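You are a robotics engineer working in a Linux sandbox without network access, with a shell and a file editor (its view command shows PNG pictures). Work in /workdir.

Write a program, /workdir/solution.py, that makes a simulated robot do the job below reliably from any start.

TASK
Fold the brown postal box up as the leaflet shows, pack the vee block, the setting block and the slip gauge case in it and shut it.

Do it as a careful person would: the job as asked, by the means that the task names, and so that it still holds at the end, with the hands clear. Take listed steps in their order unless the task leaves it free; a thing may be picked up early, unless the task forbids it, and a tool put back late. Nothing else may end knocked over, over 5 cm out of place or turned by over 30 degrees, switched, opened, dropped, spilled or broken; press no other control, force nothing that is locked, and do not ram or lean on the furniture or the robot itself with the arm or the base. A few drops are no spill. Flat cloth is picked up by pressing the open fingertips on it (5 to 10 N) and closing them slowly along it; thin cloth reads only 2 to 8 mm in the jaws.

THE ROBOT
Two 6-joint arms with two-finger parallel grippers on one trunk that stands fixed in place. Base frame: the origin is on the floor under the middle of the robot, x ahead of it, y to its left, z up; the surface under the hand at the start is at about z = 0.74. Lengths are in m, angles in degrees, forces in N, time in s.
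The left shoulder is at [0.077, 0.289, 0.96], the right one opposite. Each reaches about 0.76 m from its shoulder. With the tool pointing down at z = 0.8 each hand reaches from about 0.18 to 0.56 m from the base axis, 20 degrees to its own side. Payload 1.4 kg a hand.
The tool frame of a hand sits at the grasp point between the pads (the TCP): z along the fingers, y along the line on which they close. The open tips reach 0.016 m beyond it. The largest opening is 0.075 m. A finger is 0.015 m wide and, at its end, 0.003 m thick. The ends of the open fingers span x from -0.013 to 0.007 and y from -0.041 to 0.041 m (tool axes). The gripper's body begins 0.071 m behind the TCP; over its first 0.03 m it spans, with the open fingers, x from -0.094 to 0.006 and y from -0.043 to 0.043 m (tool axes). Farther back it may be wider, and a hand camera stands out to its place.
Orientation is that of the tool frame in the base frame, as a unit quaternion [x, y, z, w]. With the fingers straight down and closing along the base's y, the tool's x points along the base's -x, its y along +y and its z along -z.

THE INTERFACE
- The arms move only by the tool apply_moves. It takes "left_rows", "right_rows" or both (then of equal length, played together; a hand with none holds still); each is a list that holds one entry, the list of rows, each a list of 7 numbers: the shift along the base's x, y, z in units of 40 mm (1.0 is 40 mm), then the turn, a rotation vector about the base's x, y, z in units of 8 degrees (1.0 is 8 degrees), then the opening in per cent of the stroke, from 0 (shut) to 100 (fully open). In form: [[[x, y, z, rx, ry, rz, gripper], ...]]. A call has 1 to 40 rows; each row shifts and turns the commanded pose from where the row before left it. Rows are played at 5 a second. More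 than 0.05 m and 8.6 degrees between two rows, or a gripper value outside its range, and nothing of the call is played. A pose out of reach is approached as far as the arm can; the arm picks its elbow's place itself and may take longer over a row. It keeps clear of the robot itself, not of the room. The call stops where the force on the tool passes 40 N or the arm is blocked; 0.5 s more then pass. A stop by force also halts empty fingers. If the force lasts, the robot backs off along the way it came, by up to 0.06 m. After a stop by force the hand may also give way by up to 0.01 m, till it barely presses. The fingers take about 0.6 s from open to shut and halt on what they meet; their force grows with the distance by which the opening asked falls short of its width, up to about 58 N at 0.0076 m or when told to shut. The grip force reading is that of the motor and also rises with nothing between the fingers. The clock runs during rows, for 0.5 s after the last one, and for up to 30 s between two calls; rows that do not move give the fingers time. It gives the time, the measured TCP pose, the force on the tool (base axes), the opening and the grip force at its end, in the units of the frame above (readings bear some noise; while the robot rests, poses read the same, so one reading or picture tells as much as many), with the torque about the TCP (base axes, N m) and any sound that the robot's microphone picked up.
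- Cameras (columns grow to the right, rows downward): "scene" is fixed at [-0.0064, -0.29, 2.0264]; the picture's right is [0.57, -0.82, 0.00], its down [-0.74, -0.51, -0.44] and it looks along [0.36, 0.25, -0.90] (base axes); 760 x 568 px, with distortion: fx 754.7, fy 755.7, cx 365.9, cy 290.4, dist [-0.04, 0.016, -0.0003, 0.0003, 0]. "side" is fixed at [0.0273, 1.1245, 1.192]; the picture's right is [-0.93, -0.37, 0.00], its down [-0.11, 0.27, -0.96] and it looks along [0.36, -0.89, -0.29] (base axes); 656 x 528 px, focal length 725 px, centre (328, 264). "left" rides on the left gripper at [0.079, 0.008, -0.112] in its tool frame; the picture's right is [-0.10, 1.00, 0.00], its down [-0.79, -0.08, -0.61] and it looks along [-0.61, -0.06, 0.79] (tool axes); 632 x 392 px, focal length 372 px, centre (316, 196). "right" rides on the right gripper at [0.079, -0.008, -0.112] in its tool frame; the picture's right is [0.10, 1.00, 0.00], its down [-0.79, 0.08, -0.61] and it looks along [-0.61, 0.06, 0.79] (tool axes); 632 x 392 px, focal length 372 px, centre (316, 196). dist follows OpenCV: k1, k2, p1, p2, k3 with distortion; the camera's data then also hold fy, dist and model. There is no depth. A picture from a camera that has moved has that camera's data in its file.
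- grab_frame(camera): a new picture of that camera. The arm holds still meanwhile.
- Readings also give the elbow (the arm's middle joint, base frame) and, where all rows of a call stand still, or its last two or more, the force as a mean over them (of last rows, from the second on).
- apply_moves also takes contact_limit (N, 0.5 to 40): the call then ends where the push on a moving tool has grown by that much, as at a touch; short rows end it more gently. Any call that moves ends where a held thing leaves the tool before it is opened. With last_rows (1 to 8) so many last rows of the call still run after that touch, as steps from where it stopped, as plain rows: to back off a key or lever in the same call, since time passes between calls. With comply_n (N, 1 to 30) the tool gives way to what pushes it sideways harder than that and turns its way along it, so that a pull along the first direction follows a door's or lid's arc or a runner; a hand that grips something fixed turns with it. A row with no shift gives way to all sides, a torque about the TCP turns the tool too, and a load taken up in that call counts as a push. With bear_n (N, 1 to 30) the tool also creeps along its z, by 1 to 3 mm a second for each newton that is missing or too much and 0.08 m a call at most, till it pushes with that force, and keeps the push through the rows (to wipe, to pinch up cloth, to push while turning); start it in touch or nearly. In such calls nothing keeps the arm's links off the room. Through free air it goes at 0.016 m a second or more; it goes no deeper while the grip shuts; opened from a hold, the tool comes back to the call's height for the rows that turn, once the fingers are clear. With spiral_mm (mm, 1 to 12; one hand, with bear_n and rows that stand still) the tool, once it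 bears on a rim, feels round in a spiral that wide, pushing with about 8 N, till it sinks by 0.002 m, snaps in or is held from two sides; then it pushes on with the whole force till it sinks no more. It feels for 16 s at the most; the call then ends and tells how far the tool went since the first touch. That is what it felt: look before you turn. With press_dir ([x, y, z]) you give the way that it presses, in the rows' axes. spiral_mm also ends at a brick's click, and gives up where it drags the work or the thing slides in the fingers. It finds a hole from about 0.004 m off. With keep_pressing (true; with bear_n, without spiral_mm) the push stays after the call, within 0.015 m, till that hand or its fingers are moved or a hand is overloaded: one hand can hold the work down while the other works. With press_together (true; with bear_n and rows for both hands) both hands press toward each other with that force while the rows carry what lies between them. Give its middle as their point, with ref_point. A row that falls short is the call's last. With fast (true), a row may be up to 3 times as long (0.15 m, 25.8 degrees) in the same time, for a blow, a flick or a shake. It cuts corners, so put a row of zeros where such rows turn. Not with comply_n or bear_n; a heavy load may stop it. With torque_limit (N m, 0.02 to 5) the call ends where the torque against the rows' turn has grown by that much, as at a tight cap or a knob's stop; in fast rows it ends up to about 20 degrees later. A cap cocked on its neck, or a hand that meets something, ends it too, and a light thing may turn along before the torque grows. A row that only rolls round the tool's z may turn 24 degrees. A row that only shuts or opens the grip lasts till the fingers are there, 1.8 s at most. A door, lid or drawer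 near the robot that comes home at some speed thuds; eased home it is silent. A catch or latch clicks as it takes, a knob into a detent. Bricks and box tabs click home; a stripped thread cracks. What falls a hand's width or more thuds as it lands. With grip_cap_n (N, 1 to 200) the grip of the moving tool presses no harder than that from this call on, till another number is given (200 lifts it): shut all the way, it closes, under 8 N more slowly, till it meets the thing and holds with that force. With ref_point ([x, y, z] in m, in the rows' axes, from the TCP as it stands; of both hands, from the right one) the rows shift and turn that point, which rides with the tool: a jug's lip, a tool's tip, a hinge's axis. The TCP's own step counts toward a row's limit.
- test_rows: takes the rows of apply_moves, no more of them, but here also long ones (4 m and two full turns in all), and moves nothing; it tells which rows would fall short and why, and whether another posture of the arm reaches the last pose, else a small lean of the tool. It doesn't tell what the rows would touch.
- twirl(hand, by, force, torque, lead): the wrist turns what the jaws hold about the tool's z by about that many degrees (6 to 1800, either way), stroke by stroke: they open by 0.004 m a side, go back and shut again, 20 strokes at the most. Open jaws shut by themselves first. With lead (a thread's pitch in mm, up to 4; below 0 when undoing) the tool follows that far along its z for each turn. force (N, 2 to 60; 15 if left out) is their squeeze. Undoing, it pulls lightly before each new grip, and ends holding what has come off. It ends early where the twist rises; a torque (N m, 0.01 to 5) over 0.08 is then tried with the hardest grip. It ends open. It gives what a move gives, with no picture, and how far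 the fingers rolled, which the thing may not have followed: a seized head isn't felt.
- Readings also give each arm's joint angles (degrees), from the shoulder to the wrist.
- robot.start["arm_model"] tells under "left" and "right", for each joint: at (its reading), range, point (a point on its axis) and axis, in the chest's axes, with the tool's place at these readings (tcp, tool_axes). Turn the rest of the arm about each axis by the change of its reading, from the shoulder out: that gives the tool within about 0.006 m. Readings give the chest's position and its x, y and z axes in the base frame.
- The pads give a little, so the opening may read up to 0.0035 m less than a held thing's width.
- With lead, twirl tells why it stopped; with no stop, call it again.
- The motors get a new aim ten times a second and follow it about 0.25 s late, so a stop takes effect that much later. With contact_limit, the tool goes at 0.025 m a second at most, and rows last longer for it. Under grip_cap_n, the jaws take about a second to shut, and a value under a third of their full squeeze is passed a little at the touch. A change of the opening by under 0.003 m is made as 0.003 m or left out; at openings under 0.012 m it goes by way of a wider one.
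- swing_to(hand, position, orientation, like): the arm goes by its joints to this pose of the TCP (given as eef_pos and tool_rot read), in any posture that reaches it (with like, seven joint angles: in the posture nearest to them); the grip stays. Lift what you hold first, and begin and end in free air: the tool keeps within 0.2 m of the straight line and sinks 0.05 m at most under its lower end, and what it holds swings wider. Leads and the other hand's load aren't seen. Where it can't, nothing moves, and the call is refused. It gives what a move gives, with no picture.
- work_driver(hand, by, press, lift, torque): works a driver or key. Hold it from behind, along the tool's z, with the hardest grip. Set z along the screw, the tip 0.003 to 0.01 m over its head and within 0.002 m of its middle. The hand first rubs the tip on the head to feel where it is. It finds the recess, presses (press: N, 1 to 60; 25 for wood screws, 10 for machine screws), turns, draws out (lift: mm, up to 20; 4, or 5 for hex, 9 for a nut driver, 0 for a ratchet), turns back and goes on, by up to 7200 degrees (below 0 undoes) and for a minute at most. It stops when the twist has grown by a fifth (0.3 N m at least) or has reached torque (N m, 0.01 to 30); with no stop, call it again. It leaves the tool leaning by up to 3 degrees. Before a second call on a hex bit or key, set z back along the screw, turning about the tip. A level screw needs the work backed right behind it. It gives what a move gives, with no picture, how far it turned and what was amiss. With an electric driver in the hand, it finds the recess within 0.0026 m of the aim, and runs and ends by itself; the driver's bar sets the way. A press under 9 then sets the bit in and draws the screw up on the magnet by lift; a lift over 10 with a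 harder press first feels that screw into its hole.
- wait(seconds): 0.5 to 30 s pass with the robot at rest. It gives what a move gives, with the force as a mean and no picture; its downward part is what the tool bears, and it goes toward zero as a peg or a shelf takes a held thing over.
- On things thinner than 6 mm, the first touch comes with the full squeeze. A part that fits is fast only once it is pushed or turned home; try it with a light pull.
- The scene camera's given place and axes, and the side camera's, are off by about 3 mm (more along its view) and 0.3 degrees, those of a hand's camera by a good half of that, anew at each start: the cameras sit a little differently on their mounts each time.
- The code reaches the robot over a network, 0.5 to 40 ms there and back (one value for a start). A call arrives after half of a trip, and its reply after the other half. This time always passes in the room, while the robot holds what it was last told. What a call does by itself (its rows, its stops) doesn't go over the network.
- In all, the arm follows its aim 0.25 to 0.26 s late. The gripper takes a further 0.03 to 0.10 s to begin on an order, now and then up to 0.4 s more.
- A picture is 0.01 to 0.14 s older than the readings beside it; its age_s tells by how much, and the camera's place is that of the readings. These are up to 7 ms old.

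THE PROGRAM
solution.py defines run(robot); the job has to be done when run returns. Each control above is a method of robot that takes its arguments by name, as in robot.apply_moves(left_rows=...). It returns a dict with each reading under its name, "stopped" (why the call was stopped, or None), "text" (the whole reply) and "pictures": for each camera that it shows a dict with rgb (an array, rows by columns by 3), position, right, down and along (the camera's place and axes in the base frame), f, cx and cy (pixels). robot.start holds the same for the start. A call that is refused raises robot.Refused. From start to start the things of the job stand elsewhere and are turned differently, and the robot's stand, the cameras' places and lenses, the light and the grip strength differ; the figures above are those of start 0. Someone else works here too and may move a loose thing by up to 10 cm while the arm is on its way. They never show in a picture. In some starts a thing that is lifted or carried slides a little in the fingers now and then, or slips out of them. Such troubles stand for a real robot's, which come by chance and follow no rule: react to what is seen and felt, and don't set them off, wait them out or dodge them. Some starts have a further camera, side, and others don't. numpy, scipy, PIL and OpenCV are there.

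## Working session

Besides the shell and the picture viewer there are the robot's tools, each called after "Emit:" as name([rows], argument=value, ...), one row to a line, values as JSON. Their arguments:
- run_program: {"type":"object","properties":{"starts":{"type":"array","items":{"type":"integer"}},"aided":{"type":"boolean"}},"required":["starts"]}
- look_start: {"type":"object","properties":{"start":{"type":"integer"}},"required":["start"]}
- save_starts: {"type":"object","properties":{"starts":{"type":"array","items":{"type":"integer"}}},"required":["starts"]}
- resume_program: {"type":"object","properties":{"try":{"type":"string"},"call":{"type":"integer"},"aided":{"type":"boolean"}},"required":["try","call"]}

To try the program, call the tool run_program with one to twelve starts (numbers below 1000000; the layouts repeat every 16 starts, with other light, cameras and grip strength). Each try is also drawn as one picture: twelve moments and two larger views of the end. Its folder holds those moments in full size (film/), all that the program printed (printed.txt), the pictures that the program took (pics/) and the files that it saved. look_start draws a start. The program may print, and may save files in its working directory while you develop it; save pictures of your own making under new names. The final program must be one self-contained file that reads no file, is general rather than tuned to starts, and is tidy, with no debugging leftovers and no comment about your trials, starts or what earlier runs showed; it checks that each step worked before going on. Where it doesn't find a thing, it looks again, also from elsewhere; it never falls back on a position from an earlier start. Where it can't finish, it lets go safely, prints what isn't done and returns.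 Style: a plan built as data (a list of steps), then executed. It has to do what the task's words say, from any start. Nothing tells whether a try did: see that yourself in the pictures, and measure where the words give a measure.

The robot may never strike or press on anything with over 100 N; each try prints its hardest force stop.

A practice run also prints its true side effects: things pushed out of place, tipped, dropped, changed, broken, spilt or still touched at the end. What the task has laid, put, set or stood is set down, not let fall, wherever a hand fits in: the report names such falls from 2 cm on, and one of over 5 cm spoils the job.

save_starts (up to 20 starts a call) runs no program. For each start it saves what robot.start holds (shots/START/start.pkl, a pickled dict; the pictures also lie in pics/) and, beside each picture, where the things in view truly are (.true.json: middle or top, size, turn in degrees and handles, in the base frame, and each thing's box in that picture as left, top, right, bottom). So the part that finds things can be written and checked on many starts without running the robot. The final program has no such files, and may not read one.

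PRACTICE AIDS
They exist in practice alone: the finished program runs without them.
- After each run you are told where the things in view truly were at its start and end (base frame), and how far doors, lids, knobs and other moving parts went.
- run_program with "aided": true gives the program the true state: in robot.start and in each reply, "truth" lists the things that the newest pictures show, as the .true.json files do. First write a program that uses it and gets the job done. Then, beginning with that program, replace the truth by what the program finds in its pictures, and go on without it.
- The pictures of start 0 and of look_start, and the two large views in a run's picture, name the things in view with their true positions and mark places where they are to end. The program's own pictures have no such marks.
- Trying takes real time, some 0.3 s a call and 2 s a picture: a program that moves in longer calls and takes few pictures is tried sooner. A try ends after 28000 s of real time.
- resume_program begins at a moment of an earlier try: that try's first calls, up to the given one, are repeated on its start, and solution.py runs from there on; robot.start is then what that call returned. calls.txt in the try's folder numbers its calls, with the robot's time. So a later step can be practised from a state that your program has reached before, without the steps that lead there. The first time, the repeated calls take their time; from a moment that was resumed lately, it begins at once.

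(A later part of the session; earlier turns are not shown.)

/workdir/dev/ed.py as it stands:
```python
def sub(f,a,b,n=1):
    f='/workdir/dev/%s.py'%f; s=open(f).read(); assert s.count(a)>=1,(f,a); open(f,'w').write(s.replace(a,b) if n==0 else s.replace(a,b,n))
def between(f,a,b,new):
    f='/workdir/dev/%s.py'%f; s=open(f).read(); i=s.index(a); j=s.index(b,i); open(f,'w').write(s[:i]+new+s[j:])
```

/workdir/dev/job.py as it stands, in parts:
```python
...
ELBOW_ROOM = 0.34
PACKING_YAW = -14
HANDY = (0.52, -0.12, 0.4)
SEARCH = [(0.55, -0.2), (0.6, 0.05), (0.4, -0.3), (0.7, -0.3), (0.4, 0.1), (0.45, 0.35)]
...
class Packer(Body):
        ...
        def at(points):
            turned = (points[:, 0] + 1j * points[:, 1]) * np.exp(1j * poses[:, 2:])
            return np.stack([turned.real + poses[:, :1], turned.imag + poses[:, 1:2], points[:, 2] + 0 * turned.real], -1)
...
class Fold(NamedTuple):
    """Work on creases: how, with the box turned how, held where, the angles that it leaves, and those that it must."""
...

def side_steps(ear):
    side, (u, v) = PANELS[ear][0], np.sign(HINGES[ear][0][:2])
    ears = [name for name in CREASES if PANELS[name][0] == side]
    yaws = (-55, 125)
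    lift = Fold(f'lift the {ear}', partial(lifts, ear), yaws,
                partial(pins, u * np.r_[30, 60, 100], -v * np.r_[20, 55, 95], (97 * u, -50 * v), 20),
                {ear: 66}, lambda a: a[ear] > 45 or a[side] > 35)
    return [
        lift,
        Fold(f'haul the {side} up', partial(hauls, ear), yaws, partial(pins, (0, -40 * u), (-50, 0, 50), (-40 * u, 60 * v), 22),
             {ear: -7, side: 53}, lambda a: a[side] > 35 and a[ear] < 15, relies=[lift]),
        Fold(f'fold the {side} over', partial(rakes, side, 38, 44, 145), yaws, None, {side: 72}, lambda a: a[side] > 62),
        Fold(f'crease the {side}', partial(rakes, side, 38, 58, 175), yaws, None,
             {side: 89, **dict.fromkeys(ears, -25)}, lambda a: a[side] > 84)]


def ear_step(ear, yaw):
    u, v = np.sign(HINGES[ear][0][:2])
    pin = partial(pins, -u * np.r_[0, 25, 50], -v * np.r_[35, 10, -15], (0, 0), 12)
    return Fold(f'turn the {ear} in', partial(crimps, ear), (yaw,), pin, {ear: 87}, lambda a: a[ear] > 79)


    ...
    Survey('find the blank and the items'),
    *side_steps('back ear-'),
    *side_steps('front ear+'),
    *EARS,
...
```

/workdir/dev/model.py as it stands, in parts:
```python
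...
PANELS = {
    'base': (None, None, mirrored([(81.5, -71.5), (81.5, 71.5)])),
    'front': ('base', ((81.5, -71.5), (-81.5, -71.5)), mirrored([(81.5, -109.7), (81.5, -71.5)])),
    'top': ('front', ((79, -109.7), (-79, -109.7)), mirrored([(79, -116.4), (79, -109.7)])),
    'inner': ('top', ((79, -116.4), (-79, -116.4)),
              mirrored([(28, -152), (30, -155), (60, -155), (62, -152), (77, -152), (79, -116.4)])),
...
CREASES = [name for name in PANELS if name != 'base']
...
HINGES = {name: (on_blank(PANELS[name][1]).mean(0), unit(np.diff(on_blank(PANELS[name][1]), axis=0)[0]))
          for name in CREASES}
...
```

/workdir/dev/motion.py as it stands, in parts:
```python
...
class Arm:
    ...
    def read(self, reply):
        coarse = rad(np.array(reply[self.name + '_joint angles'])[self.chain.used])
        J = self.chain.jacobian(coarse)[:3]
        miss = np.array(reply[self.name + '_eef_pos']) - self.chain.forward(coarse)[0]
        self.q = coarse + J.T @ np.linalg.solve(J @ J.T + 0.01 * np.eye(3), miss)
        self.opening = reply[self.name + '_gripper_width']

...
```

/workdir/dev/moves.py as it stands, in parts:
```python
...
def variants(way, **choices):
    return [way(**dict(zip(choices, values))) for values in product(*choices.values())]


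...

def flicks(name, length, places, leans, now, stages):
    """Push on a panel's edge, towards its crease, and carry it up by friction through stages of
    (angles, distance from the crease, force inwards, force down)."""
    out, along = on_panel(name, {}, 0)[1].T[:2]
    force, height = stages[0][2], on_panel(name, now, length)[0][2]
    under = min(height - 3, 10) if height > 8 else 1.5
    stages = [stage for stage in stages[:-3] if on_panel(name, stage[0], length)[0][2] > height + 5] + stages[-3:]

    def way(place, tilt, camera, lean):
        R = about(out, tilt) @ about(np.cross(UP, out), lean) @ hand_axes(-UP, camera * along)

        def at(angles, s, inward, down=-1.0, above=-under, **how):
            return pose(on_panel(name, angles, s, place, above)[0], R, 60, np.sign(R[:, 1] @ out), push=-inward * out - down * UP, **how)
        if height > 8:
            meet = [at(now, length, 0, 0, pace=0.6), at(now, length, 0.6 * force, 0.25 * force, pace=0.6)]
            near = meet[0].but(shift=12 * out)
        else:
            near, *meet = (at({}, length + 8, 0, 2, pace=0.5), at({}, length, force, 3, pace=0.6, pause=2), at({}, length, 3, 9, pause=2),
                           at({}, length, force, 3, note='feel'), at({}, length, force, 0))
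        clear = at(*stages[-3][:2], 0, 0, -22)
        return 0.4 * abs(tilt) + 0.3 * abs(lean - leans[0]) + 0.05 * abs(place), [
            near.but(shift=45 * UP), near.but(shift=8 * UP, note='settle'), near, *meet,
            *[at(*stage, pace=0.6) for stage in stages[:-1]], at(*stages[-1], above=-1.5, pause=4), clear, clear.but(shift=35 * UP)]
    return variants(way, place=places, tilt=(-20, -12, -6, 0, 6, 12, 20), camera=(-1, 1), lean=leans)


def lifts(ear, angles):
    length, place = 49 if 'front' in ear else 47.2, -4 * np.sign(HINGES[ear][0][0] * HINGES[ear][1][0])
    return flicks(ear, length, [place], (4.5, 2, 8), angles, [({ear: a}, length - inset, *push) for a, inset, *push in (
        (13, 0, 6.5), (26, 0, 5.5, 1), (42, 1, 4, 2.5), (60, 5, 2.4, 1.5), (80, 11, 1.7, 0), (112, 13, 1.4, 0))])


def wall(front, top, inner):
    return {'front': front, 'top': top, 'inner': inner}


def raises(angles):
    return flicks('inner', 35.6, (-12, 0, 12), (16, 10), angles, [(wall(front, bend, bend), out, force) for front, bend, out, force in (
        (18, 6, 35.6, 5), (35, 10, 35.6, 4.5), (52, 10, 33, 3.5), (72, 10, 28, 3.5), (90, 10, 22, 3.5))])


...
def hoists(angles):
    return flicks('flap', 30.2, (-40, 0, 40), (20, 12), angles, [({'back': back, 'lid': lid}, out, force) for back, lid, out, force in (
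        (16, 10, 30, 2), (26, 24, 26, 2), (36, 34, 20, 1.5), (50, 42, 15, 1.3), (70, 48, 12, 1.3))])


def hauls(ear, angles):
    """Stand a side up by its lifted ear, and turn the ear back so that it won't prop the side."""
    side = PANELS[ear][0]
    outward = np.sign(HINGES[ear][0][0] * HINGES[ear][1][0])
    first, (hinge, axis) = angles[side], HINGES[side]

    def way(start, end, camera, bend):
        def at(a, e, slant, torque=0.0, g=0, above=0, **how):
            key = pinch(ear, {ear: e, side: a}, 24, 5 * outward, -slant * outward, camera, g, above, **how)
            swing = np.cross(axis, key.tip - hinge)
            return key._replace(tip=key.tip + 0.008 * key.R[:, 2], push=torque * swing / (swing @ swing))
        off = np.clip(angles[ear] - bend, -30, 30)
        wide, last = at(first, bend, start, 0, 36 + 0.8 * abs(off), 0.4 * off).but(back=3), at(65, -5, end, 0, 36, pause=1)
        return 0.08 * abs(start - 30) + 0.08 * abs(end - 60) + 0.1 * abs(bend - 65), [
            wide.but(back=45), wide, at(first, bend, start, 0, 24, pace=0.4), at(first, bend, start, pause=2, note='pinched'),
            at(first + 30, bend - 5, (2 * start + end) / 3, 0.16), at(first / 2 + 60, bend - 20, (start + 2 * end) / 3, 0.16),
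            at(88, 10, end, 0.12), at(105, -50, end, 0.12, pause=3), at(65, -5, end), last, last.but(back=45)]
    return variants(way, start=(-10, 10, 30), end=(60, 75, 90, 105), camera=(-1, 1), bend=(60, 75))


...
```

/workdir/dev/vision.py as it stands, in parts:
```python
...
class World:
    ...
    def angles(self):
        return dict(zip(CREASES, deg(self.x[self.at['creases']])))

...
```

```bash
cd /workdir/dev && sed -n '/^def pinch/,/^def [a-z_]*(/p' moves.py | head -16; grep -n "^ROOMY" *.py; python3 - <<'E'
from ed import *
sub('moves',"def flicks(name, length, places, leans, now, stages):","def flicks(name, length, places, leans, tilt_cost, now, stages):")
sub('moves',"        return 0.4 * abs(tilt) + 0.3 * abs(lean - leans[0]) + 0.05 * abs(place), [","        return tilt_cost * abs(tilt) + 0.3 * abs(lean - leans[0]) + 0.05 * abs(place), [")
sub('moves',"(4.5, 2, 8), angles,","(4.5, 2, 8), 1.0, angles,")
sub('moves',"""    return flicks('inner', 35.6, (-12, 0, 12), (16, 10), angles, [(wall(front, bend, bend), out, force) for front, bend, out, force in (""",
"""    return flicks('inner', 35.6, (-12, 0, 12), (16, 10), 0.4, angles, [(wall(front, bend, bend), *push) for front, bend, *push in (""")
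sub('moves',"""(20, 12), angles, [({'back': back, 'lid': lid}, out, force) for back, lid, out, force in (""","""(20, 12), 0.4, angles, [({'back': back, 'lid': lid}, *push) for back, lid, *push in (""")
sub('moves',"            at(first + 30, bend - 5, (2 * start + end) / 3, 0.16), at(first / 2 + 60, bend - 20, (start + 2 * end) / 3, 0.16),",
"            at(30 + 0.65 * first, bend - 5, (2 * start + end) / 3, 0.16), at(60 + 0.3 * first, bend - 20, (start + 2 * end) / 3, 0.16),")
sub('moves',"    return variants(way, start=(-10, 10, 30), end=(60, 75, 90, 105), camera=(-1, 1), bend=(60, 75))",
"""    return variants(way, start=range(-10, 40 if first < 20 else 100, 20), end=(60, 75, 90, 105), camera=(-1, 1),
                    bend=(60, 75) if first < 20 else [angles[ear]])""")
s=open('job.py').read()
a=s.index("def side_steps(ear):"); b=s.index("def ear_step(ear, yaw):")
s=s[:a]+'''def lift_step(ear, **how):
    side, (u, v) = PANELS[ear][0], np.sign(HINGES[ear][0][:2])
    pin = partial(pins, u * np.r_[30, 60, 100], -v * np.r_[20, 55, 95], (97 * u, -50 * v), 20)
    return Fold(f'lift the {ear}', partial(lifts, ear), SIDE_YAWS, pin, {ear: 66}, lambda a: a[ear] > 45 or a[side] > 35, **how)


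def side_steps(ear, spare):
    """Raise a side by an ear. If that won't rise, the spare ear is lifted as a handle by which to turn the blank."""
    side, (u, v) = PANELS[ear][0], np.sign(HINGES[ear][0][:2])
    ears = [name for name in CREASES if PANELS[name][0] == side]
    lift = lift_step(ear, relies=[lift_step(spare, tries=4, vital=False)], tries=12)
    haul = Fold(f'haul the {side} up', partial(hauls, ear), SIDE_YAWS, partial(pins, (0, -40 * u), (-50, 0, 50), (-40 * u, 60 * v), 22),
                {ear: -7, side: 53}, lambda a: a[side] > 35 and a[ear] < 15, relies=[lift], vital=False)
    return [
        lift, haul,
        Fold(f'fold the {side} over', partial(rakes, side, 38, 44, 145), SIDE_YAWS, None, {side: 72}, lambda a: a[side] > 62, relies=[haul]),
        Fold(f'crease the {side}', partial(rakes, side, 38, 58, 175), SIDE_YAWS, None,
             {side: 89, **dict.fromkeys(ears, -25)}, lambda a: a[side] > 84, relies=[haul])]


'''+s[b:]
open('job.py','w').write(s)
sub('job',"PACKING_YAW = -14\n","SIDE_YAWS = (-55, 125)\nPACKING_YAW = -14\n")
sub('job',"""    *side_steps('back ear-'),
    *side_steps('front ear+'),""","""    *side_steps('back ear-', 'front ear+'),
    *side_steps('front ear+', 'back ear-'),""")
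E
cat mock.py | cut -c1-250 | tail -32; cat fuzz.py | cut -c1-200 | head -8
```

```text
def pinch(name, angles, out, along, slant, camera, opening, above=0.0, roll=0.0, **how):
    """The fingers on both faces of a panel, pointing at its crease but for the slant."""
    tip, axes = on_panel(name, angles, out, along, above)
    c, s = math.cos(rad(slant)), math.sin(rad(slant))
    R = about(axes[:, 1], roll) @ hand_axes(axes @ [-c, s, 0], axes @ [s, c, 0] * camera)
    return pose(tip, R, opening, **how)


def variants(way, **choices):
motion.py:5:ROOMY = 16
            if nm not in truth(n): s.T.append(dict(name=nm,centre=[.42,-.27,.75],yaw=10))
        s.ch={h:Chain(s.start['arm_model'][h],np.array(s.start['chest position'])) for h in HANDS}
        s.pose={h:s.ch[h].forward(s.ch[h].q0)[:2] for h in HANDS}
    def rep(s):
        s.calls+=1
        for h in HANDS:
            q,_=s.ch[h].inverse(*s.pose[h]); j=np.zeros(7); j[s.ch[h].used]=deg(q)
            s.state[h+'_joint angles']=list(j); s.state[h+'_eef_pos']=list(s.pose[h][0])
        s.state['t']=s.t; s.state['text']='heard: click, click'
        return dict(s.state)
    def apply_moves(s,left_rows=None,right_rows=None,**k):
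        for h,rows in (('left',left_rows),('right',right_rows)):
            for r in (rows[0] if rows else []):
                p,R=s.pose[h]; s.pose[h]=(p+np.array(r[:3])*.04,spin(rad(np.array(r[3:6])*8))@R); s.state[h+'_gripper_width']=r[6]*.00075
        s.t+=.5+.2*len((left_rows or right_rows)[0])
        return s.rep()
    def swing_to(s,**k): raise s.Refused()
    def wait(s,seconds): s.t+=seconds; return s.rep()
    def grab_frame(s,camera): return dict(pictures=s.start['pictures'],truth=s.T)
def one(n):
    d=f'/tmp/mock/{n}'; os.makedirs(d,exist_ok=True); os.chdir(d); open('log.txt','w')
    try: xp.go(Mock(n))
    except Exception:
        import traceback; xp.log(traceback.format_exc()[-900:])
    return open('log.txt').read()
if __name__=='__main__':
    from multiprocessing import get_context
    N=list(map(int,sys.argv[1:]))
    with get_context('fork').Pool(2) as p: R=p.map(one,N,1)
    for n,r in zip(N,R):
        if len(N)==1: print(r)
        else: print(n,'moves',r.count('move_box'),'aside',r.count('by_grip'),r.count('by_push'),'tight',[l.split('room')[1][:25] for l in r.split('\n') if re.search(r'room (-\w+|[0-2]) ',l)][:3],'|',[l for l in r.split('\n') if ': ' in l][:2],r.strip
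"""kinematic fuzz of the packing: python3 dev/fuzz.py SEED COUNT"""
from mock import *
import time
def fuzz(a):
    n,seed=a; rng=np.random.default_rng([n,seed]); d=f'/tmp/mock/f{n}_{seed}'; os.makedirs(d,exist_ok=True); os.chdir(d); open('log.txt','w')
    try:
        b=xp.go(Mock(n),last=0)
        A={'side-':90,'side+':90,'front ear-':90,'front ear+':90,'back ear-':88,'back ear+':88,'front':90,'top':90,'inner':90,'back':22,'lid':22,'flap':65,'wing-':93,'wing+':93}
```

```bash
cd /workdir && ls dev && wc -l dev/*.py solution.py
```

```text
__pycache__
brief.py
build.py
cal15.pk
camposes.py
core.py
dragx.py
ed.py
ev.py
ev2.py
ev3.py
evcal.py
evcol.py
evitems.py
evshow.py
evsteel.py
evtip.py
feas.py
film.py
finding.py
fuzz.py
ident.py
ident2.py
job.py
lids.py
log.sh
maps.py
mock.py
model.py
mont.py
motion.py
moves.py
old
reinspect.py
replay.py
shape.py
showfound.py
showitems.py
showpacked.py
shuts.py
sides.py
sides2.py
sim2d.py
sol.sh
state.py
stats.py
tab.py
tipx.py
top.py
vision.py
vs.py
xp.py
    14 dev/brief.py
     9 dev/build.py
    28 dev/camposes.py
   186 dev/core.py
    32 dev/dragx.py
     4 dev/ed.py
    38 dev/ev.py
    31 dev/ev2.py
    15 dev/ev3.py
    28 dev/evcal.py
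    28 dev/evcol.py
    30 dev/evitems.py
    10 dev/evshow.py
    25 dev/evsteel.py
    24 dev/evtip.py
    14 dev/feas.py
     8 dev/film.py
   213 dev/finding.py
    27 dev/fuzz.py
    49 dev/ident.py
    40 dev/ident2.py
   589 dev/job.py
    14 dev/lids.py
    14 dev/maps.py
    52 dev/mock.py
   179 dev/model.py
    18 dev/mont.py
   397 dev/motion.py
   414 dev/moves.py
    24 dev/reinspect.py
    10 dev/replay.py
    63 dev/shape.py
    12 dev/showfound.py
    13 dev/showitems.py
    15 dev/showpacked.py
    12 dev/shuts.py
    11 dev/sides.py
    12 dev/sides2.py
    43 dev/sim2d.py
    47 dev/state.py
    18 dev/stats.py
    15 dev/tab.py
    32 dev/tipx.py
    11 dev/top.py
   312 dev/vision.py
     8 dev/vs.py
   132 dev/xp.py
  2345 solution.py
  5665 total
```

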